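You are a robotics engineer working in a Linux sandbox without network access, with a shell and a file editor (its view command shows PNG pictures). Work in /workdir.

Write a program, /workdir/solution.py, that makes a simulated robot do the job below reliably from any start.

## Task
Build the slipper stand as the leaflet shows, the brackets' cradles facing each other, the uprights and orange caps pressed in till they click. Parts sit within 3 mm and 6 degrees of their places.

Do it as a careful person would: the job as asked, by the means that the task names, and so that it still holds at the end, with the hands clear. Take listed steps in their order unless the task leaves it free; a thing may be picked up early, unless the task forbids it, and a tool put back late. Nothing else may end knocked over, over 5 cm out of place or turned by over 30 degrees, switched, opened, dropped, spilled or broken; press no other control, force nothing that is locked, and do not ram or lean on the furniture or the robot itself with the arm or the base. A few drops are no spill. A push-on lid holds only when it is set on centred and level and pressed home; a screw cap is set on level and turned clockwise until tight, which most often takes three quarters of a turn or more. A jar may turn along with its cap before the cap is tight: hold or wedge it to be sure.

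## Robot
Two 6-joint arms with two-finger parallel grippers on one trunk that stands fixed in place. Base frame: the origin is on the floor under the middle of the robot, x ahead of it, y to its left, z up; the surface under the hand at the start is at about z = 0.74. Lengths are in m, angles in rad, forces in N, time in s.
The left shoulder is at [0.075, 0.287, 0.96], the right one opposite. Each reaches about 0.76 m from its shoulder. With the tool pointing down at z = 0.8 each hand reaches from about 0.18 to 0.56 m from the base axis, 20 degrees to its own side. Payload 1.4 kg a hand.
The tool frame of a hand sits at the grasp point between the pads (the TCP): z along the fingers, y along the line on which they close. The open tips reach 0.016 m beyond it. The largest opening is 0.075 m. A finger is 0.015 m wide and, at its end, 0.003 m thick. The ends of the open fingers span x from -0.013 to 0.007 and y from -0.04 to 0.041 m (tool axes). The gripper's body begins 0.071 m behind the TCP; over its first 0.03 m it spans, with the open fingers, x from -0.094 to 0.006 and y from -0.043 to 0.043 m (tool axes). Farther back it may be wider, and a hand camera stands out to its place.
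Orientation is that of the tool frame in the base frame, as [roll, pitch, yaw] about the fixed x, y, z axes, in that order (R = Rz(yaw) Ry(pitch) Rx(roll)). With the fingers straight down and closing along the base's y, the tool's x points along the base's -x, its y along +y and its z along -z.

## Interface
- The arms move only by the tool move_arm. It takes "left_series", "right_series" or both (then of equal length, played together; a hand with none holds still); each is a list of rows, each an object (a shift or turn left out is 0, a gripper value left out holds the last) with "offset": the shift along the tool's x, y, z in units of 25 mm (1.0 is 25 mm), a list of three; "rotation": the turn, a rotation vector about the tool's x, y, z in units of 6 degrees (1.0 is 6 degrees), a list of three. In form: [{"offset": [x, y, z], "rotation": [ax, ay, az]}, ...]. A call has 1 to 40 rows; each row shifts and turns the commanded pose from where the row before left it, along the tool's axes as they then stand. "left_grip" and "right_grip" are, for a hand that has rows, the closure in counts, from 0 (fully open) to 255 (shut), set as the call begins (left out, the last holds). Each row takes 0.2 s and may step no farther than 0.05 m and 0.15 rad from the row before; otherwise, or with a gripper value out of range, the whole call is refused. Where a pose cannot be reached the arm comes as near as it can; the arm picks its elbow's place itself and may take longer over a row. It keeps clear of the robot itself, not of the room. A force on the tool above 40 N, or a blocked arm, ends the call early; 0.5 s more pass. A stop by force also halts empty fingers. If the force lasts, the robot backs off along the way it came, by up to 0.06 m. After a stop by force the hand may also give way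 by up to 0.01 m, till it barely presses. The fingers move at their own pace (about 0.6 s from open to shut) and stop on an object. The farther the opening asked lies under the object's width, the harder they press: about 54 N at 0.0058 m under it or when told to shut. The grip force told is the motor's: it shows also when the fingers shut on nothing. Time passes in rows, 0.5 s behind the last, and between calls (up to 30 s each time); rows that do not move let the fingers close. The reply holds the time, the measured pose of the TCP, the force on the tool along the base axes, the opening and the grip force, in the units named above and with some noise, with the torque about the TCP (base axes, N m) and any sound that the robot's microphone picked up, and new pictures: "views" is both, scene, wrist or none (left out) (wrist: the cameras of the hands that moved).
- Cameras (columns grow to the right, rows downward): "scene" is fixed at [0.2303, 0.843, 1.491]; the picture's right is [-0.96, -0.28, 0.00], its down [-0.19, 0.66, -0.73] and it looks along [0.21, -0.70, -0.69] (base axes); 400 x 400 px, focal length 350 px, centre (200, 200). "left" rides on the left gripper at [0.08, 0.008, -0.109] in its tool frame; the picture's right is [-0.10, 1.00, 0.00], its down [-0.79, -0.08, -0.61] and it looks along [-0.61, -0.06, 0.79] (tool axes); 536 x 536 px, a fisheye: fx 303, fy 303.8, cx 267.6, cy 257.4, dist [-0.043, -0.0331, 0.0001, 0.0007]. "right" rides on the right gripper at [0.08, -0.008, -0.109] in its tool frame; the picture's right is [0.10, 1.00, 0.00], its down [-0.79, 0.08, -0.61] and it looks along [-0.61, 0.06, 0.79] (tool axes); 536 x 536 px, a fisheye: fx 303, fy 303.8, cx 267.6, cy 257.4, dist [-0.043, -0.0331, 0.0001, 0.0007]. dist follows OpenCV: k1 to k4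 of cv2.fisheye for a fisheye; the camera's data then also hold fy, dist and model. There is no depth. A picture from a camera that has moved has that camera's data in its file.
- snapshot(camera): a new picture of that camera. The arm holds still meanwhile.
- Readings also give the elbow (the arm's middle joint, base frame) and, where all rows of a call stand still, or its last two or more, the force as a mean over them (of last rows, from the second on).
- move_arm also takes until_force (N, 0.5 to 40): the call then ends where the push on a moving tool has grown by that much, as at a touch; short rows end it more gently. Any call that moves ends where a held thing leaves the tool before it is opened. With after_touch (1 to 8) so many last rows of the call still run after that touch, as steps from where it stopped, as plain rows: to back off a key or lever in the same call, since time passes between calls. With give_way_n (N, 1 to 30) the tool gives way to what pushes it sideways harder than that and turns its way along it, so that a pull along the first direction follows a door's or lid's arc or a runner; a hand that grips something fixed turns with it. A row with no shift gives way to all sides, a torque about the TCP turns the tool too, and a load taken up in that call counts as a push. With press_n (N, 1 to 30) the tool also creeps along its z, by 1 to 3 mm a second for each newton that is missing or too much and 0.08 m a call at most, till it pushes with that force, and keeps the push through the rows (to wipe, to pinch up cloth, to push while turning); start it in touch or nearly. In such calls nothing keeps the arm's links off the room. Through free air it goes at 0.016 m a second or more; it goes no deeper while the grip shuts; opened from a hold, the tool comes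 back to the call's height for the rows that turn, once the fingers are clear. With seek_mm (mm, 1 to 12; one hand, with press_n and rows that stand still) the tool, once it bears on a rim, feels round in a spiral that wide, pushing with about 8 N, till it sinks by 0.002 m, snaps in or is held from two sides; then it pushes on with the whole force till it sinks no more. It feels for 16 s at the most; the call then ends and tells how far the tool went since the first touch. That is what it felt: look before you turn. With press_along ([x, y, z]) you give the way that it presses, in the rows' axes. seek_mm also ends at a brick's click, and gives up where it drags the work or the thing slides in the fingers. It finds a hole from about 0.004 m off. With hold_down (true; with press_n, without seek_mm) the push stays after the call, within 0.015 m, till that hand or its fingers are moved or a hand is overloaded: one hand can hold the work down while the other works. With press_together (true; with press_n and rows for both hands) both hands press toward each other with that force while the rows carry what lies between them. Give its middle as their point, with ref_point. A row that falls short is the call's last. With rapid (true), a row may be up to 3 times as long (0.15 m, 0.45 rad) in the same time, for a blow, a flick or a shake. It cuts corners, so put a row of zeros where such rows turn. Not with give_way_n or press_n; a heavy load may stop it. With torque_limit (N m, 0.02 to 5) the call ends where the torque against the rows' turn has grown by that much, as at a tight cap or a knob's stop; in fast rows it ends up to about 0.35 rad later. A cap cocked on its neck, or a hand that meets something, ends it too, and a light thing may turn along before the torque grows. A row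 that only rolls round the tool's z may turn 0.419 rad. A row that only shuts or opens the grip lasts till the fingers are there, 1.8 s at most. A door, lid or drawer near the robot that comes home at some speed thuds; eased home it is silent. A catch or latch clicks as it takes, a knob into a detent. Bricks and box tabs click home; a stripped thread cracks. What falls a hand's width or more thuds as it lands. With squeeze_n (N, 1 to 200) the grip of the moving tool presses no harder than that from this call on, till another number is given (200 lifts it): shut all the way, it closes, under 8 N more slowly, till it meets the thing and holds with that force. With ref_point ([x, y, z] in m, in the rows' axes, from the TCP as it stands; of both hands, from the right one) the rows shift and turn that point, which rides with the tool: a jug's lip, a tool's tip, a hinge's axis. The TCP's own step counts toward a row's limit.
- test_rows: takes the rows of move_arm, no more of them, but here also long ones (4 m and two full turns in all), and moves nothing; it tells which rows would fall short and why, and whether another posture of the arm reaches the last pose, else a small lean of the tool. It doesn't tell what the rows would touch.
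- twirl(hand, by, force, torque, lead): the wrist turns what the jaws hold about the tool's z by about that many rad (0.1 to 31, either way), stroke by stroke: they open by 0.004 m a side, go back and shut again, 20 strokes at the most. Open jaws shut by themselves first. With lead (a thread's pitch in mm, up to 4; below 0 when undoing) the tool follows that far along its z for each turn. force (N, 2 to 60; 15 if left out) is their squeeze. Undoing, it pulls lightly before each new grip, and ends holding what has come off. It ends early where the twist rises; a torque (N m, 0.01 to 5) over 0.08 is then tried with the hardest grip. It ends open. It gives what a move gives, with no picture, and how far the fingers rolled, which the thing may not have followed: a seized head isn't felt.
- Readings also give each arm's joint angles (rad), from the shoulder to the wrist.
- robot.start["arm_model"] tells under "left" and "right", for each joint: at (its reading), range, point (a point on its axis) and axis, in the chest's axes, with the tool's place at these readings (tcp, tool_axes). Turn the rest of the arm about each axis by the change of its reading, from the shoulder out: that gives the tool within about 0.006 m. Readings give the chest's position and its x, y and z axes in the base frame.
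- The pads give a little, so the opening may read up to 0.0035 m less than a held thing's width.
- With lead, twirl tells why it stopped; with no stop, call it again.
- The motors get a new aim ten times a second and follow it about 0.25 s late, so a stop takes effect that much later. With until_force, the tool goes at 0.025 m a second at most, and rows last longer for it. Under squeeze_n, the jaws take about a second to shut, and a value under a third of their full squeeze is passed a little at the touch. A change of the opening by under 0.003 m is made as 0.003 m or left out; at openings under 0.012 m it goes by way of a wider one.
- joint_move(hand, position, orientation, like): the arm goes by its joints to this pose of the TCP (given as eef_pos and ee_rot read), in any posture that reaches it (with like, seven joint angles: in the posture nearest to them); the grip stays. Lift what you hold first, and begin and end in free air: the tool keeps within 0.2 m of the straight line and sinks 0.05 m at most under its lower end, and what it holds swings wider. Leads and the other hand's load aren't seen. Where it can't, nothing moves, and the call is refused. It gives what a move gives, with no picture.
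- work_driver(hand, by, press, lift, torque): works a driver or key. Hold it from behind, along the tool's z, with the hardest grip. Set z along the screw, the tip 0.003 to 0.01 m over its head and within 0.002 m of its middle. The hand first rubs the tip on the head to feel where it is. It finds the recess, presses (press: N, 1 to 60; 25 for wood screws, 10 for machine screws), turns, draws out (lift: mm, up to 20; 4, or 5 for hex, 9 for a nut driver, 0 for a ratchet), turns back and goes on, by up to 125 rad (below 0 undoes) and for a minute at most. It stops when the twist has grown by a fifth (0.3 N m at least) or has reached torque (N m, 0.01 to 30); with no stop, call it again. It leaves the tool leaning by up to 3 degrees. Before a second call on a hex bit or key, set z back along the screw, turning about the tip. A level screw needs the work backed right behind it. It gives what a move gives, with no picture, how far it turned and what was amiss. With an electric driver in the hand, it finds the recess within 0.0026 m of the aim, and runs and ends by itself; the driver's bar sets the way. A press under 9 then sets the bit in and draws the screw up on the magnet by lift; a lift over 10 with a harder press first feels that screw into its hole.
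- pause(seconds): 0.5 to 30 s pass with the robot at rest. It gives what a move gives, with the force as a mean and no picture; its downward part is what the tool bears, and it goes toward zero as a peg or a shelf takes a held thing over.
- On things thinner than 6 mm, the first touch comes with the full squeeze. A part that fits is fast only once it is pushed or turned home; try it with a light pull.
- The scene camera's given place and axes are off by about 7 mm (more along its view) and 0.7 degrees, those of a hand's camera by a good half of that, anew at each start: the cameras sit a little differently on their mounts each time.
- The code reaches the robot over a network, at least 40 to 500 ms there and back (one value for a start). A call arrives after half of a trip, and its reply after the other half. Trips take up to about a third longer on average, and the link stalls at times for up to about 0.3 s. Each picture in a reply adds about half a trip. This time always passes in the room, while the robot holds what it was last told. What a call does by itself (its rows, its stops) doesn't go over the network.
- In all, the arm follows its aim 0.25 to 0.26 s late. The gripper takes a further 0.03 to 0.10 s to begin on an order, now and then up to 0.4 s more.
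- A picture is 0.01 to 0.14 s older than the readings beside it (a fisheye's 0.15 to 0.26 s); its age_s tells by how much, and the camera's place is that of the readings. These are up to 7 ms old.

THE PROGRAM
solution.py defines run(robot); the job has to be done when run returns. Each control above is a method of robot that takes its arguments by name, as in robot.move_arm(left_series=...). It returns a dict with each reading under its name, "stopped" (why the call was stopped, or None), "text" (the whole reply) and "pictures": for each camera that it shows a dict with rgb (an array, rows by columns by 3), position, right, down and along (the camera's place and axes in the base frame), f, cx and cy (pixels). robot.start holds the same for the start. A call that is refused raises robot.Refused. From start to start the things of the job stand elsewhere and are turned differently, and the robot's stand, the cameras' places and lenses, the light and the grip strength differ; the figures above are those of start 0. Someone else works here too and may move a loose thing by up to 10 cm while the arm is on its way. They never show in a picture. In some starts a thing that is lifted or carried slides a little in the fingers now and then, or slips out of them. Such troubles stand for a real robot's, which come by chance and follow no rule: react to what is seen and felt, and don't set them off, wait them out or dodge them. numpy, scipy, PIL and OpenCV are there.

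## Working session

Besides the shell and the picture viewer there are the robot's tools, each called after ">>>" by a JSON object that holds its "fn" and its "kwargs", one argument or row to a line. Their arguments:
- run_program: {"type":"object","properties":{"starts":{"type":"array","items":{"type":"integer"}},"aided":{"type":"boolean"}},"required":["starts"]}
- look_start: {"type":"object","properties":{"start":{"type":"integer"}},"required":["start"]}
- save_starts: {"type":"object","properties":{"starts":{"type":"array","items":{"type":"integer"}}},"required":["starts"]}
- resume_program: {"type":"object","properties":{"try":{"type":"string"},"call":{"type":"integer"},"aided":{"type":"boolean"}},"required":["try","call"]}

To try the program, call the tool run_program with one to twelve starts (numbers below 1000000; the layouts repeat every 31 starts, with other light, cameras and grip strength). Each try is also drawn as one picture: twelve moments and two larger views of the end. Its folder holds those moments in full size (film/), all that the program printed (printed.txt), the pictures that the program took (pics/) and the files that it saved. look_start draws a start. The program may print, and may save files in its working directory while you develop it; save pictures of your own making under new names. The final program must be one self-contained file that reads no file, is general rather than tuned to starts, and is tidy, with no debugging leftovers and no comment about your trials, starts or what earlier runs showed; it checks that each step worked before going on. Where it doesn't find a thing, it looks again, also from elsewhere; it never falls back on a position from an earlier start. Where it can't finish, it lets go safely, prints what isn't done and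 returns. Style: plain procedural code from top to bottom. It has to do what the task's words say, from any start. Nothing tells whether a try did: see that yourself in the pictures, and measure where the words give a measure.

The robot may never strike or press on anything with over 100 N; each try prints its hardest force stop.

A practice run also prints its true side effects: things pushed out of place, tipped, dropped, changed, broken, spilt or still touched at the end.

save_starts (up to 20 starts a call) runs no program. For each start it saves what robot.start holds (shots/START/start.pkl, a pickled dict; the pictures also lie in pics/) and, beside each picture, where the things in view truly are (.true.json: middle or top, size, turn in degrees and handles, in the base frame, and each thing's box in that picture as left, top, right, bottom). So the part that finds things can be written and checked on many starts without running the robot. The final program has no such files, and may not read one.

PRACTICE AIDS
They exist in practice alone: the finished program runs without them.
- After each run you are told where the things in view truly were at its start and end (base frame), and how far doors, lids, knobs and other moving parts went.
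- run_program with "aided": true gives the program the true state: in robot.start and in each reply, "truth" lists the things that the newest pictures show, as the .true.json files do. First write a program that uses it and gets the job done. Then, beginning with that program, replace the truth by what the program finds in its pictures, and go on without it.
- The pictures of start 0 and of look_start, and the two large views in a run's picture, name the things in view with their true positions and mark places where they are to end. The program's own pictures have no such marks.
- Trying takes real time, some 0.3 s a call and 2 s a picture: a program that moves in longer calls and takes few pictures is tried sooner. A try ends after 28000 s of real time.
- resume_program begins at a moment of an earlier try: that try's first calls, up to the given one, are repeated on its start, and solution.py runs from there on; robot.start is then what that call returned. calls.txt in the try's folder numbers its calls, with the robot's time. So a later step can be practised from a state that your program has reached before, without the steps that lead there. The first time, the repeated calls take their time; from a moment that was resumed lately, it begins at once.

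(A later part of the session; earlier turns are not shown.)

```bash
cd /workdir && cat src/6_plan.py
```

```text
# ---------------------------------------------------------------- room to move

def beads(a, b, radius, spacing):
    """Balls (x, y, z, radius) along a line."""
    points = np.linspace(a, b, int(np.ceil(norm(np.subtract(b, a)) / spacing)) + 1)
    return np.c_[points, np.broadcast_to(radius, len(points))]


def finger_balls():
    rows = []
    for z in (0.013, 0.008, 0.002, -0.005, -0.013, -0.023, -0.034, -0.046, -0.058):
        x0, x1, inner, outer = (np.interp(-z, -FINGER[:, 0], column) for column in FINGER.T[1:])
        thick, thin = (outer - inner) / 2, (min(outer, 0.006) - inner) / 2
        row = beads((x1 - thick, inner + thick, z), (x0 + thin, inner + thin, z), 0, 0.005 + 0.7 * thick)
        row[:, 3] = np.linspace(thick, thin, len(row)) * 1.15
        rows.append(row)
    return np.vstack(rows + [beads((-0.082, 0.011, -0.068), (-0.005, 0.011, -0.068), 0.014, 0.016)])


FINGER_BALLS = finger_balls()
LINK_BALLS = {2: beads((-0.06, 0, 0.08), (-0.06, 0, 0.245), 0.046, 0.04),
              3: np.array([(-0.058, 0, 0.074, 0.046)]),
              6: np.vstack([np.c_[grid(np.linspace(-0.08, -0.008, 5), np.linspace(-0.034, 0.034, 5), [-0.082]),
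                                  np.full(25, 0.02)],
                            beads((-0.044, 0, -0.115), (-0.044, 0, -0.19), 0.036, 0.025),
                            beads((-0.005, 0, -0.122), (0.06, 0, -0.12), 0.012, 0.014), [(0.088, 0, -0.119, 0.026)]])}
PART_BALLS = {'tube': beads(-0.0685 * Z, 0.0685 * Z, 0.007, 0.01),
              'rod': beads(-0.147 * Z, 0.147 * Z, 0.0065, 0.012),
              'cap': np.array([(0, 0, 0, 0.012), (0, 0, -0.011, 0.005)]),
              'bracket': np.vstack([beads((-0.095, 0, z), (0.095, 0, z), 0.013, 0.016) for z in (0.01, 0.028)])}
ROOM = [box((-1, 1), (-1, 1), (-0.1, TABLE_TOP), 0), box((-0.05, 0.5), (0.45, 0.9), (TABLE_TOP, 0.09), 0)]
TRUNK = [box((-0.18, 0.178), (-0.44, 0.44), (0.83, 0.9), 0), cylinder(0.05, 0.9, 1.6, 0),
         cylinder(0.065, 0.9, 1.0, 0, pose((0.065, 0.3, 0))), cylinder(0.065, 0.9, 1.0, 0, pose((0.065, -0.3, 0)))]


def moved_balls(T, balls):
    centres = carry(T, balls[:, :3])
    return np.concatenate([centres, np.broadcast_to(balls[:, 3:], centres.shape[:-1] + (1,))], -1)


def hand_balls(opening):
    one = FINGER_BALLS + (0, opening / 2, 0, 0)
    return np.vstack([one, one * (1, -1, 1, 1), LINK_BALLS[6]])


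def arm_balls(arm, q, opening, load=None):
    """Balls that fill the forearm, the hand and what it holds."""
    F, hand = true_frames(arm, q), hand_balls(opening)
    if load is not None:
        hand = np.vstack([hand, moved_balls(load['hold'], PART_BALLS[load['kind']])])
    return np.concatenate([moved_balls(F[6], hand)] + [moved_balls(F[k], LINK_BALLS[k]) for k in (2, 3)], -2)


def obstacles(arm, but=None):
    """What is in an arm's way. A part that has gone out of sight may still be where it was."""
    parts = [(SHAPES[p['kind']], T) for p in PARTS for T in (p['pose'], p['ghost'])
             if T is not None and p['arm'] is None and p is not but]
    return [(BOARD[:1] + BOARD[2:] + ROOM, np.eye(4)), (TRUNK, base_of(arm))] + parts


def clearance(balls, bodies, horizon=0.02):
    """For each set of balls, its least gap to the bodies and a measure of how hemmed in it is."""
    flat = balls.reshape(-1, 4).astype(np.float32)
    low, high = (np.ascontiguousarray((flat[:, :3] + side * (flat[:, 3:] + horizon)).T) for side in (-1, 1))
    least, crowding = np.full(balls[..., 0, 0].size, horizon), np.zeros(balls[..., 0, 0].size)
    for shape, T in bodies:
        for s in (s for s in shape if s['stuff'] != HOLE):
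            corners = carry(T, s['corners']).astype(np.float32)
            a, b = corners.min(0), corners.max(0)
            near = np.flatnonzero((low[2] < b[2]) & (low[1] < b[1]) & (high[1] > a[1]))
            near = near[(low[0, near] < b[0]) & (high[0, near] > a[0]) & (high[2, near] > a[2])]
            if len(near):
                planes = (s['planes'] @ inv(T)).astype(np.float32)
                gap = np.full(len(least), horizon, np.float32)
                np.minimum.at(gap, near // balls.shape[-2],
                              (planes[:, :3] @ flat[near, :3].T + planes[:, 3:]).max(0) - flat[near, 3])
                least = np.minimum(least, gap)
                crowding += np.exp(-np.maximum(gap, 0) / 0.004) - np.exp(-horizon / 0.004)
    return least.reshape(balls.shape[:-2]), crowding.reshape(balls.shape[:-2])


def wrist_reach(q):
    """How far out from the base's axis the wrist is."""
    return 0.264 * np.sin(q[..., 1]) + 0.252 * np.sin(q[..., 1] + q[..., 2] - 0.24) + 0.074 * np.sin(q[..., 1:4].sum(-1))


def strain(arm, q):
    """How awkward joint angles are; infinite out of range, with a straight elbow or the wrist over the base."""
    low, high = np.maximum(arm['limits'][:, 0], (-1.7, -0.9, 0.42, -9, -1.3, -9)), arm['limits'][:, 1]
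    room = np.minimum(q - low, np.minimum(high, (1.7, 9, 2.85, 9, 1.3, 9)) - q)
    cost = 2 * np.exp(-np.maximum(room, 0) / 0.12).sum(-1) + 0.4 * q[..., 4] ** 2 + 0.15 * q[..., 5] ** 2
    cost = cost + np.exp((0.08 - wrist_reach(q)) / 0.03) + 6 * np.exp((0.42 - q[..., 2]) / 0.15)
    return np.where((room.min(-1) > 0.07) & (wrist_reach(q) > 0.08), cost, np.inf)


def route(arm, goal, opening):
    """Rows of joint angles that lead to the goal with room to spare, or None."""
    start, bodies = arm['q'], obstacles(arm)
    lifts = np.array([(0, -1, 0, 0, 0, 0), (0, 0, -1, 1, 0, 0), (0, -1, 0.6, 0.4, 0, 0), (0, 0, 0, -1, 0, 0)])
    best = (-np.inf, None)
    for size in (0.08, 0.16, 0.25, 0.35, 0.45, 0.55, 0.65, 0.75):
        vias = np.array([start, goal]) + size * (RANDOM.random((14, 2, 4)) * (1, 1, 1, 0.5) @ lifts
                                                 + RANDOM.normal(0, 0.15, (14, 2, 6)))
        vias[::2] += RANDOM.uniform(0, 0.4, (7, 2, 1)) * np.array([goal - start, start - goal])
        vias = np.clip(vias, arm['limits'][:, 0] + 0.08, arm['limits'][:, 1] - 0.08)
        vias[..., 2] = np.maximum(vias[..., 2], 0.45)
        paths = []
        for corners in [[start, goal]] * (best[1] is None) + [[start, *via, goal] for via in vias]:
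            counts = (np.abs(np.diff(corners, axis=0)) * (12, 11, 10, 7, 6, 6)).sum(1) * 1.5
            paths.append(np.vstack([start, eased(corners, counts)]))
        paths.sort(key=len)
        balls = arm_balls(arm, np.vstack(paths), opening, arm['held'])
        cuts = np.cumsum([len(p) for p in paths])[:-1]
        for path, gap, tips in zip(paths, np.split(clearance(balls, bodies, 0.03)[0], cuts),
                                   np.split(balls[:, 0, :3], cuts)):
            wanted = np.min([gap[end] - 0.002 + 0.2 * norm(tips - tips[end], axis=1) for end in (0, -1)], 0)
            spare = (gap - np.minimum(wanted, 0.025)).min()
            free = gap.min() > min(0.003, gap[0] - 0.001) and wrist_reach(path).min() > min(0.06, wrist_reach(start) - 0.005)
            if spare > best[0] and free:
                best = (spare, np.vstack([path[2:-1:2], path[-1:]]))
            if best[0] >= 0:
                return best[1]
    return best[1]


def travel(arm, goal, opening=None):
    """Takes the tool to a pose, round whatever is in the way. The other arm gets out of the way first."""
    for other in ARMS.values():
        if other is not arm and not other['parked']:
            park(other)
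    path = route(arm, joints_for(arm, goal), max(arm['width'], opening or 0))
    return path is not None and follow(arm, path, opening)


def park(arm):
    side = 1 if arm['hand'] == 'left' else -1
    path = route(arm, np.array([side * 0.45, -0.3, 1.75, 1.2, 0, 0]), arm['width'])
    arm['parked'] = path is not None and follow(arm, path)


def aimed(yaw, pitch):
    """The tool's turn for fingers that point down, tilted forward by pitch, the camera on the near side."""
    return spin(Z, yaw) @ spin(Y, np.pi - pitch)


def viewpoint(arm, point, distance, variety=0):
    """The cost and pose of the tool with which its camera best sees a point; variety is a random share of the cost."""
    turns, sight = aimed(*(grid(np.arange(-120, 121, 10), np.arange(-30, 61, 10)) * DEG).T), unit(Z - 0.25 * X)
    tools = pose(point) @ turns @ pose(-arm['mount'][:3, 3] - distance * sight)
    q = joints_for(arm, tools)
    cost = strain(arm, q) + 6 * (1 + tools[:, 2, :3] @ sight) + variety * RANDOM.random(len(q))
    cost[clearance(arm_balls(arm, q, arm['width'], arm['held']), obstacles(arm), 0.03)[0] < 0.02] = np.inf
    return cost.min(), tools[cost.argmin()]


# ---------------------------------------------------------------- grasps

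def round_grasps(places, depth, step):
    """Grasps of a round part by the place on its axis and the slant (first index) and the side (second)."""
    holds = grid(places, np.arange(-180, 180, step) * DEG)
    return (pose(holds[:, None, :1] * Z) @ aimed(np.arange(0, 360, 10) * DEG, holds[:, 1:]) @ pose(-depth * Z))


def cap_grasps():
    """Across the head, or from end to end."""
    ends = [pose(-0.004 * Z) @ spin(Z, np.arange(0, 360, 10) * DEG) @ spin(X, roll) @ pose(-depth * Z)
            for roll in (-np.pi / 2, np.pi / 2) for depth in (0.007, 0.011)]
    return np.concatenate([round_grasps([0.0035, -0.003], 0.01, 10), ends])


def bracket_grasps():
    """Across the width or the height from any side, and, to roll it, by a cradle or a sleeve."""
    x, slant, side = grid(np.linspace(-0.05, 0.05, 5), np.arange(-60, 61, 10) * DEG, (0, np.pi)).T
    grasps = [pose(np.outer(x, X) + place) @ spin(X, roll * DEG) @ aimed(side, slant) @ pose(-depth * Z)
              for place, roll, depth in (((0, -0.002, 0.014), 0, 0.005), ((0, -0.002, 0.008), 180, 0.005),
                                         ((0, 0, 0.0175), -90, 0.008), ((0, 0, 0.0175), 90, 0.008))]
    for xs, y, z in ((CRADLES[1:3], -0.0075, 0.029), ((-HALF_DEPTH, HALF_DEPTH), 0, 0.04)):
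        x, slant, side = grid(xs, np.arange(-130, 131, 10) * DEG, (-np.pi / 2, np.pi / 2)).T
        grasps += [pose(np.outer(x, X) + (0, y, z)) @ aimed(side, slant) @ pose(-0.011 * Z)]
    return np.concatenate(grasps)[:, None]


GRASPS = {'tube': round_grasps(np.linspace(-0.06, 0.06, 9), 0.003, 10),
          'rod': round_grasps(np.linspace(-0.1, -0.04, 4), 0.004, 10),
          'cap': cap_grasps(),
          'bracket': bracket_grasps()}


def thickness(kind, hold):
    """A part's width between the fingers; hold is its pose in the tool's frame."""
    if kind == 'bracket':
        return hold[..., 1, :3] ** 2 @ (0.022, 0.0215, 0.027)
    return {'tube': 0.013, 'rod': 0.012, 'cap': 0.0236}[kind]


def raised(T, height):
    return pose(height * Z) @ T


def backed(T, distance):
    """A tool pose drawn back, between straight up and along the fingers."""
    return pose(distance * unit(Z - T[..., :3, 2])) @ T


def grasp_costs(arm, part, seat, grasps):
    """For each way of holding it, the cost of the best grasp of the part in a seat, and that grasp.
    Where the arm has failed before, the costs are higher and the choice varies."""
    kind, T = part['kind'], seat_pose(seat)
    tools, cost = T @ grasps, np.full(grasps.shape[:2], np.inf)
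    tip = carry(inv(grasps[:, 0]), [TIPS[kind]])
    in_sight = unit(carry(inv(arm['mount']), tip))[..., 2] > np.cos((47 if seat['depth'] else 75) * DEG)
    good = in_sight & (tools[..., 2, 2] < 0.2)
    if kind == 'bracket' and seat['depth']:
        good &= np.abs(grasps[..., 2, 1]) + np.abs(grasps[..., 0, 1]) < 0.5
    if good.any():
        cost[good] = (1.5 * (1 + tools[good][:, 2, 2]) ** 2 + 2 * np.exp(4 * tools[good][:, 2, :3] @ arm['mount'][:3, 2])
                      + strain(arm, joints_for(arm, tools[good])))
    failures = sum(norm(place - T[:3, 3]) < 0.012 for place in arm['failures'])
    cost += 12 * norm(tip, axis=-1) + failures * RANDOM.uniform(3, 7, cost.shape)
    opening = np.min(thickness(kind, inv(grasps))) + 0.016
    bodies = obstacles(arm, part) + [(SHAPES[kind], T)]
    for way, weight in ((raised(tools, 0.04), 0), (backed(tools, 0.05), 1), (tools, 2),
                        (backed(tools, 0.022), 1)):
        good = np.isfinite(cost)
        if good.any():
            q = joints_for(arm, way[good])
            cost[good] += 0.2 * strain(arm, q)
            if weight:
                gap, crowding = clearance(arm_balls(arm, q, opening), bodies)
                cost[good] += np.where(gap > 0.0012, weight * crowding, np.inf)
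    return cost.min(1), grasps[np.arange(len(grasps)), cost.argmin(1)]


# ---------------------------------------------------------------- seats

# An upside-down bracket is set down at this slant, from which it falls on its back.
TOPPLING = pose(0.0375 * Z, -135 * DEG * X)
SPOTS = RANDOM.uniform((-0.15, -0.42, -np.pi), (0.1, 0.2, np.pi), (3, 3000, 3))


def new_seat(T, depth=0, rides=False):
    """A place for a part, which goes in by depth from above. One that rides is given in the bottom's frame."""
    return dict(pose=T, depth=depth, rides=rides, final=False)


def seat_pose(seat):
    return PARTS[0]['pose'] @ seat['pose'] if seat['rides'] else seat['pose']


def final_seats(kind):
    """The places of a kind of part in the stand, in the order of work: left before right, far before near."""
    corners = grid([HALF_WIDTH, -HALF_WIDTH], [HALF_DEPTH, -HALF_DEPTH])[:, ::-1]
    places = {'tube': [pose((x, y, SOCKET_TOP - DEPTHS['tube'] + 0.075)) for x, y in corners],
              'bracket': [pose((0, -HALF_WIDTH, BRACKET_Z), np.pi * Z), pose((0, HALF_WIDTH, BRACKET_Z))],
              'rod': [pose((x, 0, BRACKET_Z + 0.0213), X * np.pi / 2) for x in CRADLES],
              'cap': [pose((x, y, BRACKET_Z + 0.0452)) for x, y in corners]}
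    return [new_seat(T, DEPTHS[kind], True) for T in places[kind]]


def sits_in(part, seat, height):
    """Whether a part is in a seat, with both its ends less than height above their places."""
    if part['pose'] is None or part['arm'] is not None:
        return False
    ends, places = (carry(T, ENDS[part['kind']]) for T in (part['pose'], seat_pose(seat)))
    ways = [ends, ends[::-1]] if part['kind'] == 'rod' else [ends]
    return any((np.abs(way - places) < (0.008, 0.008, height)).all() for way in ways)


def half_way_seats(part):
    """Free seats in which a part can be left, to be taken anew or by the other hand."""
    kind = part['kind']
    seats = [] if kind == 'rod' else final_seats(kind)
    if kind == 'bracket':
        seats += [new_seat(s['pose'] @ spin(Z, np.pi), s['depth'], True) for s in seats]
    others = [p['pose'][:3, 3] for p in PARTS if p is not part and p['pose'] is not None]
    seats = [s for s in seats if norm(others - seat_pose(s)[:3, 3], axis=1).min() > 0.02]
    as_it_lies = max(RESTS[kind], key=lambda rest: rest[2, :3] @ place_of(part)[2, :3])
    rests = {'tube': [], 'rod': [], 'bracket': RESTS[kind][:1], 'cap': RESTS[kind][:2]}[kind]
    if kind != 'tube' or as_it_lies[2, 2] < 0.5:
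        rests = rests + [as_it_lies]
    if kind == 'bracket' and as_it_lies[2, 2] < -0.5:
        rests = [TOPPLING, as_it_lies]
    for rest, spots in zip(rests, SPOTS):
        places = pose(spots * (1, 1, 0), spots * Z) @ rest
        balls = moved_balls(places, PART_BALLS[kind])
        bodies = obstacles(ARMS['left'], part)[1:] + [(BOARD[2:], np.eye(4))]
        gap = clearance(np.concatenate([balls, balls + (0, 0, 0.02, 0)], 1), bodies)[0]
        free = (np.abs(balls[..., :2]) < (0.16, 0.43)).all((1, 2)) & (gap > (0.018 if kind == 'cap' else 0.01))
        for stop in part['stops']:
            free &= norm(places[:, :3, 3] - stop, axis=1) > 0.005
        seats += [new_seat(T) for T in places[free][:40 if kind == 'cap' else 70]]
    return seats


def next_move(part, goal, half_way):
    """The first of the moves that take a part to its goal most easily, straight or by the half-way seats."""
    turns = [np.eye(4), spin(X, np.pi)] if part['kind'] == 'rod' else [np.eye(4)]
    seats = [new_seat(part['pose'] @ turn) for turn in turns]
    seats += [dict(goal, pose=goal['pose'] @ turn, final=True) for turn in turns] + half_way
    table = [[grasp_costs(arm, part, seat, GRASPS[part['kind']]) for arm in ARMS.values()] for seat in seats]
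    costs = np.array([[cost for cost, _ in row] for row in table], np.float32).reshape(len(seats), -1)
    steps = np.array([(row + costs).min(1) for row in costs]) + [5 + 100 * seat['depth'] for seat in seats]
    rest = np.array([0 if seat['final'] else 20 if seat['pose'][2, 2] == TOPPLING[2, 2] else np.inf for seat in seats])
    for _ in range(4):
        rest[2 * len(turns):] = np.minimum(rest, (steps + rest).min(1))[2 * len(turns):]
    total = (steps + rest)[:len(turns)]
    a, b = np.unravel_index(total.argmin(), total.shape)
    hand, hold = divmod((costs[a] + costs[b]).argmin(), len(GRASPS[part['kind']]))
    grasp, there = table[a][hand][1][hold], table[b][hand][1][hold]
    return dict(cost=total.min(), part=part, arm=list(ARMS.values())[hand], grasp=turns[a] @ grasp,
                seat=dict(seats[b], pose=seats[b]['pose'] @ there @ inv(turns[a] @ grasp)))


def suited(arm, seat):
    """The cost of setting the held part into a seat, and the seat turned to suit the hand."""
    part = arm['held']
    turns = spin(Z, np.arange(0, 1 if part['kind'] == 'bracket' else 360, 5) * DEG)
    cost, grasp = grasp_costs(arm, part, seat, (turns @ inv(part['hold']))[None])
    return cost[0], dict(seat, pose=seat['pose'] @ grasp[0] @ part['hold'])


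def best_move(parts, goal):
    """The next move towards filling a seat with one of the parts; its cost is infinite if there is none."""
    moves = sorted((next_move(part, goal, []) for part in parts), key=lambda move: move['cost'])
    best = moves[0]
    for move in sorted(moves, key=lambda move: -move['part']['pose'][2, 2]):
        if best['cost'] > (22 if move is moves[0] else 30):
            best = min(best, next_move(move['part'], goal, half_way_seats(move['part'])), key=lambda m: m['cost'])
    return best
```

```bash
cd /workdir && cat src/8_handle.py
```

```text
# ---------------------------------------------------------------- handling

SLACKS = {kind: np.r_[np.array(place) / 1000, np.array(turn) * DEG] for kind, place, turn in (
    ('tube', (0.5, 0.5, 1.5), (0.8, 0.8, 4)), ('bracket', (0.5, 0.5, 1.5), (1, 0.5, 0.25)),
    ('rod', (1, 0.6, 1.5), (0.4, 4, 0.4)), ('cap', (0.5, 0.5, 1.5), (2, 2, 5)), ('hand', (1, 1, 1), (1.5, 1.5, 2)))}
# How far above its place a part may be and yet be guided by its seat.
ENGAGED = {'tube': 0.012, 'bracket': 0.007, 'rod': 0.007, 'cap': 0.006}
TOPS = {'tube': 0.075 * Z, 'cap': 0.008 * Z}
# A picture tells little of how far away a tip is, so the later tries at a seat aim farther off and nearer.
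TRIES = np.array([0, 0, -2, 2, -4, 4, 0, -6, 6, 0]) / 1000
ROD_SLOPE = 5 * DEG
TOE = np.array([0.0055, 0, 0.0143])
MOST_LEAD = 0.215


def is_held(arm):
    """Whether the part is still between the fingers; if not, it is lost."""
    part = arm['held']
    if part is not None and arm['width'] < 0.004:
        lose(part)
        arm['held'] = None
    return arm['held'] is not None


def withdraw(arm, opening):
    send(arm, [arm['aim']] * 3, opening)
    return glide(arm, backed(tool_of(arm), 0.05))


def pick(arm, part, grasp):
    """Takes a part and lifts it; says whether the hand has it."""
    width, origin = float(thickness(part['kind'], inv(grasp))), np.zeros(3)
    part.update(fresh=False, firm=False)
    if not travel(arm, backed(part['pose'] @ grasp, 0.05), width + 0.016):
        return False
    for distance in (0.022, 0.008):
        if not look(arm, part)['sure'] or is_missing(part):
            return False
        glide(arm, backed(part['pose'] @ grasp, distance))
    settle(arm, backed(part['pose'] @ grasp, 0.006), origin, 2 * SLACKS['hand'])
    settle(arm, part['pose'] @ grasp, origin, SLACKS['hand'], 4)
    send(arm, [arm['aim']] * 4, 0)
    if abs(arm['width'] + 0.001 - width) > 0.004:
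        withdraw(arm, width + 0.016)
        return False
    look(arm, part)
    offset = untwist(inv(tool_of(arm)) @ part['pose'] @ grasp) * (1, 0, 1, 0, 1, 0)
    part.update(arm=arm, hold=twist(offset) @ inv(grasp), taken=twist(offset) @ inv(grasp), rides=False)
    arm['held'] = part
    glide(arm, raised(tool_of(arm), 0.04), 0.008)
    return is_held(arm)


def lower(arm, goal, tip, slack, depth):
    """Goes down to just past the goal in small steps, till the part is held up. Close over the rim it waits till it
    is centred; in the hole it lets that guide it."""
    stalls = waits = 0
    for _ in range(24):
        miss = miss_of(arm, goal, tip)
        gap = -miss[2] - depth
        if miss[2] > 0.001 or stalls >= (4 if abs(gap) > 0.002 and -miss[2] > 0.006 else 2):
            break
        wait = depth and 0.0005 < gap < 0.005 and waits < 4 and norm(miss[:2] / slack[:2]) > 1.8
        step = miss * np.r_[[gap > -0.002] * 2, 1, 1, 1, 1]
        step[2] = 0 if wait else -0.003 if gap > -0.003 else -0.005
        if not nudge(arm, step, tip, slack if wait else np.r_[slack[:2], 0.0008, slack[3:]]):
            break
        waits += wait
        stalls = stalls + 1 if not wait and miss_of(arm, goal, tip)[2] < miss[2] + 0.001 else 0


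def push(arm, force, point):
    """Bears down at a point on the tool, by commanding each joint as far on as it will give under that force.
    Says whether the arm could: too long a lead counts as a blocked arm."""
    give = jacobian(arm, arm['q'], carry(tool_of(arm), [point])[0])[2] * -force / STIFFNESS
    arm['sense'] = np.clip(give / 0.01, -1, 1)
    aim = arm['q'] + give + lag_of(arm, arm['sense'])
    lead = norm((tool_of(arm, aim) - tool_of(arm))[:3, 3])
    return lead < MOST_LEAD and aim[2] > 0.4 and send(arm, np.linspace(arm['aim'], aim, 3)[1:])


def press(arm, point, forces, stray):
    """Presses harder and harder till there is a click or the point strays; says whether it clicked."""
    start = tool_of(arm)
    for force in forces:
        miss = miss_of(arm, start, point)
        if 'snap' in arm['heard'] or norm(miss[:2]) > stray or miss[2] > 0.03 or norm(miss[3:]) > 5 * DEG:
            break
        if not push(arm, force, point):
            break
    return 'snap' in arm['heard']


def tipped(T, short, angle):
    """A rod's pose, drawn back from the wall at its tip, with the other end raised."""
    tip, axis = carry(T, [TIPS['rod']])[0], T[:3, 2]
    return pose(tip + short * axis, angle * np.cross(axis, Z)) @ pose(-tip) @ T


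def feel(part, view, rise):
    """A part that stands on a rim is higher by rise than was thought; the picture then tells how far out it is."""
    tool = tool_of(part['arm'])
    T = tried(part, raised(place_of(part), rise), pose(tool[:3, 3]), spread((2, 2, 0.2), 0.5), [view], (8, 5, 3))[1]
    part['hold'] = part['taken'] = inv(tool) @ T


def put(arm, part, seat):
    """Takes the held part to a seat and lowers it in, a rod with its tip first; says whether it went in.
    What has to click there is pressed."""
    kind, depth = part['kind'], seat['depth']
    slack = SLACKS[kind] if depth else 2 * SLACKS['hand']

    def goal(height):
        T = tipped(seat_pose(seat), 0.005, ROD_SLOPE) if kind == 'rod' and seat['final'] else seat_pose(seat)
        return pose(aside + height * Z) @ T @ inv(part['hold'])

    def tip():
        return carry(part['hold'], [TIPS[kind]])[0]

    def height():
        return -miss_of(arm, goal(0), tip())[2]

    arm['heard'] = ''
    for attempt, farther in enumerate(TRIES):
        sight = unit((carry(tool_of(arm), [tip()])[0] - camera_of(arm, arm['q'])[:3, 3]) * (1, 1, 0))
        aside = farther * sight + RANDOM.normal(0, 0.001 * (attempt > 5), 3) * (1, 1, 0)
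        if attempt == 0 or norm(miss_of(arm, goal(depth + 0.012), tip())[:3]) > 0.02:
            look(arm)
            seat.update(suited(arm, seat)[1])
            if not travel(arm, goal(depth + 0.02)) and is_held(arm):
                continue
            if is_held(arm) and look(arm)['sure']:
                glide(arm, goal(depth + 0.009), 0.006)
        if not is_held(arm):
            return False
        if not look(arm)['stand' if seat['rides'] else 'sure']:
            glide(arm, raised(tool_of(arm), 0.04))
            continue
        settle(arm, goal(depth + 0.007), tip(), slack * (3, 3, 3, 1.5, 1.5, 1.5), 4)
        lower(arm, goal(0.002 if kind == 'rod' else 0 if seat['final'] or not depth else 0.005), tip(), slack, depth)
        if not depth or not is_held(arm):
            return is_held(arm)
        if kind != 'rod' and (seat['final'] or height() > ENGAGED[kind]):
            press(arm, tip(), (5, 9), 0.012)
            if seat['final'] and kind in TOPS and height() < ENGAGED[kind]:
                press(arm, tip(), range(13, 30, 3), 0.008)
            push(arm, 0, tip())
        if 'snap' in arm['heard'] or not is_held(arm):
            return is_held(arm)
        view = look(arm)
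        astray = norm(miss_of(arm, goal(0), tip())[:2] - aside[:2])
        if -0.008 < height() < ENGAGED[kind] and astray < (0.006 if kind == 'rod' else 0.011):
            return True
        if kind in TOPS and view['sure'] and -0.004 < height() - depth < 0.015:
            feel(part, view, depth - 0.0003 - height())
        glide(arm, raised(tool_of(arm), depth + 0.008 - height()), 0.006)
    return False


def lay_down(arm, seat):
    """Slides a rod's tip up to the wall of its cradle, and lowers the other end into the cradle opposite."""
    for angle in (ROD_SLOPE, 0):
        glide(arm, raised(tipped(seat_pose(seat), -0.004, angle), 0.001) @ inv(arm['held']['hold']), 0.004)


def let_go(arm, seat):
    """Opens the fingers, draws back and looks. The part rests as its seat makes it, about where it was held."""
    part, T = arm['held'], seat_pose(seat)
    push(arm, 0, np.zeros(3))
    off = untwist(inv(pose(T[:3, 3])) @ place_of(part) @ inv(T) @ pose(T[:3, 3]))
    if norm(off[:3]) < 0.015:
        off *= (0, 0, part['kind'] != 'rod' and off[2] > 0.002, 0, 0, 0) if seat['depth'] else (1, 1, 0, 0, 0, 1)
    part.update(pose=shifted(pose(T[:3, 3]), off) @ T, arm=None, rides=seat['rides'], clicked='snap' in arm['heard'],
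                doubted=False)
    part['stops'].append(T[:3, 3])
    arm['held'] = None
    withdraw(arm, arm['width'] + 0.016)
    part['fresh'] = look(arm, part)['sure'] and not is_missing(part)


def set_aside(arm, seats):
    """Leaves the held part in one of these seats or in some other free one."""
    part = arm['held']
    for _, seat in sorted((suited(arm, s) for s in seats + half_way_seats(part)), key=first)[:3]:
        if put(arm, part, seat) or not is_held(arm):
            break
    if is_held(arm):
        let_go(arm, seat)


def make_move(move):
    """Takes a part to a seat, or, where it won't go in, sets it down elsewhere."""
    arm, part, seat = move['arm'], move['part'], move['seat']
    home = new_seat(part['pose'], DEPTHS[part['kind']] * part['firm'])
    if not pick(arm, part, move['grasp']):
        arm['failures'].append(home['pose'][:3, 3])
    elif put(arm, part, seat):
        if seat['final'] and part['kind'] == 'rod':
            lay_down(arm, seat)
        if is_held(arm):
            let_go(arm, seat)
    elif is_held(arm):
        arm['failures'].append(seat_pose(seat)[:3, 3])
        set_aside(arm, [home])


def press_home(part):
    """Presses a part that stands in its seat down with the tips of the shut fingers, till it clicks."""
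    def top():
        return pose(carry(part['pose'], [TOPS[part['kind']]])[0])

    turns, ways = aimed(*(grid(np.arange(-120, 121, 10), np.arange(10, 46, 5)) * DEG).T) @ pose(-TOE), []
    for arm in ARMS.values():
        tools = top() @ turns
        q = joints_for(arm, np.array([tools, raised(tools, 0.03)]))
        cost = strain(arm, q).sum(0) + 30 * (1 + tools[:, 2, 2]) + 20 * q[0, :, 4] ** 2 + 0.5 * arm['parked']
        cost[clearance(arm_balls(arm, q[0], 0), obstacles(arm, part))[0] < 0.003] = np.inf
        ways.append((cost.min(), arm, turns[cost.argmin()]))
    cost, arm, turn = min(ways, key=first)
    part['fresh'] = False
    if np.isinf(cost) or not travel(arm, raised(top() @ turn, 0.03)):
        return
    send(arm, [arm['aim']] * 2, 0)
    for height in (0.014, 0.007):
        if not look(arm, part)['sure'] or is_missing(part):
            return
        glide(arm, raised(top() @ turn, height), 0.006)
    settle(arm, raised(top() @ turn, 0.006), TOE, SLACKS['hand'] * (1, 1, 2, 2, 2, 2))
    arm['heard'] = ''
    lower(arm, raised(top() @ turn, -0.004), TOE, SLACKS['hand'], 0.006)
    part['presses'] += 1
    part['clicked'] = press(arm, TOE, range(8, 37, 4), 0.0045) or part['presses'] > 3
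    push(arm, 0, TOE)
    glide(arm, raised(tool_of(arm), 0.03))


# ---------------------------------------------------------------- the job

def take_stock(kind):
    """Marks as done the parts of a kind that are home; returns the seats that are still to be filled."""
    seats = []
    for seat in final_seats(kind):
        for part in (p for p in PARTS if p['kind'] == kind and not p['done']):
            if part['clicked'] if kind in TOPS else part['fresh']:
                if sits_in(part, seat, 0.02 if part['clicked'] else 0.004):
                    part.update(done=True, rides=True, firm=kind != 'rod')
                    part['pose'] = seat_pose(seat) if part['firm'] else part['pose']
        if not any(p['kind'] == kind and p['done'] and sits_in(p, seat, 0.02) for p in PARTS):
            seats.append(seat)
    return seats


def survey(kind):
    """Looks at both ends of the stand and takes back what isn't seen in its place; says whether all parts of the
    kind are. The rods only lie in their cradles, so they are checked again with the caps."""
    parts = [p for p in PARTS if p['kind'] == kind]
    for y in (-0.1, 0.1) if ARMS['left']['parked'] else (0.1, -0.1):
        for view in view_of(carry(PARTS[0]['pose'], [(0, y, parts[0]['pose'][2, 3])])[0], 0.25):
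            for part in parts + [p for p in PARTS if (kind, p['kind']) == ('cap', 'rod') and p['done']]:
                count, found = tried(part, part['pose'], *leeway(part), [view], (3, 2.5))[2]
                if count > 20 and found < (0.25 if part['clicked'] or part['doubted'] else 0.55) * count:
                    part.update(done=False, fresh=False, firm=False, clicked=False, doubted=True)
    return all(part['done'] for part in parts)


def fit_all(kind):
    """Brings all parts of a kind home; says whether that worked."""
    for _ in range(24):
        if not take_stock(kind) and survey(kind):
            return True
        seats = take_stock(kind)
        if not seats:
            continue
        parts = [p for p in PARTS if p['kind'] == kind and not p['done']]
        known = [p for p in parts if p['pose'] is not None]
        lost = [p for p in parts if p['pose'] is None and p['searches'] < (1 if known else 2)]
        standing = [p for p in known if kind in TOPS and sits_in(p, seats[0], ENGAGED[kind])]
        if lost:
            search(lost[0])
        elif standing:
            press_home(standing[0]) if standing[0]['fresh'] else inspect(standing[0])
        elif known:
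            move = best_move(known, seats[0])
            if not move['part']['fresh']:
                inspect(move['part'])
            elif np.isfinite(move['cost']):
                make_move(move)
            else:
                inspect(known[RANDOM.integers(len(known))])
        else:
            break
    return not take_stock(kind)


def get_bearings(robot):
    """Finds the board and the parts, and lets each hand learn where it truly is."""
    for hand in ('left', 'right'):
        ARMS[hand] = new_arm(robot, hand)
    PARTS.clear()
    new_part('bottom', pose(STAND_X * X))
    for x, y in HOLDERS:
        new_part('tube', pose((x, y, 0.075)))
    for y in FORKS:
        new_part('rod', pose((0, y, 0.016), Y * np.pi / 2))
    for kind in ['bracket'] * 2 + ['cap'] * 4:
        new_part(kind)
    board, score = find_board(*scene_picture(robot.start))
    for arm in ARMS.values():
        arm['board'] = board
    for arm in ARMS.values():
        park(arm)
    board, score = max((board, score), find_board(*scene_picture(robot.snapshot(camera='scene'))), key=lambda b: b[1])
    for arm in ARMS.values():
        arm['board'] = board
    for point, distance in (((0, 0.22, 0), 0.33), ((0, 0.33, 0), 0.26), ((-0.08, 0.2, 0), 0.22)):
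        view_of(np.array(point), distance)
    pick_out([view for point, distance in (((0, -0.2, 0), 0.33), ((-0.08, -0.36, 0), 0.3), ((0.1, -0.33, 0), 0.3))
              for view in view_of(np.array(point), distance)])


def clear_hands():
    """Sets down what a hand still holds, and takes both arms out of the way."""
    for arm in ARMS.values():
        if is_held(arm):
            set_aside(arm, [])
        park(arm)


def unfinished():
    return [kind for kind in ('tube', 'bracket', 'rod', 'cap') if take_stock(kind)]


def run(robot):
    get_bearings(robot)
    for _ in range(7):
        if not unfinished() or not fit_all(unfinished()[0]):
            break
    clear_hands()
    for kind in unfinished():
        print(f'Not done: {len(take_stock(kind))} of the {kind}s are not in their places.')
    if not unfinished():
        print('The stand is built.')
```

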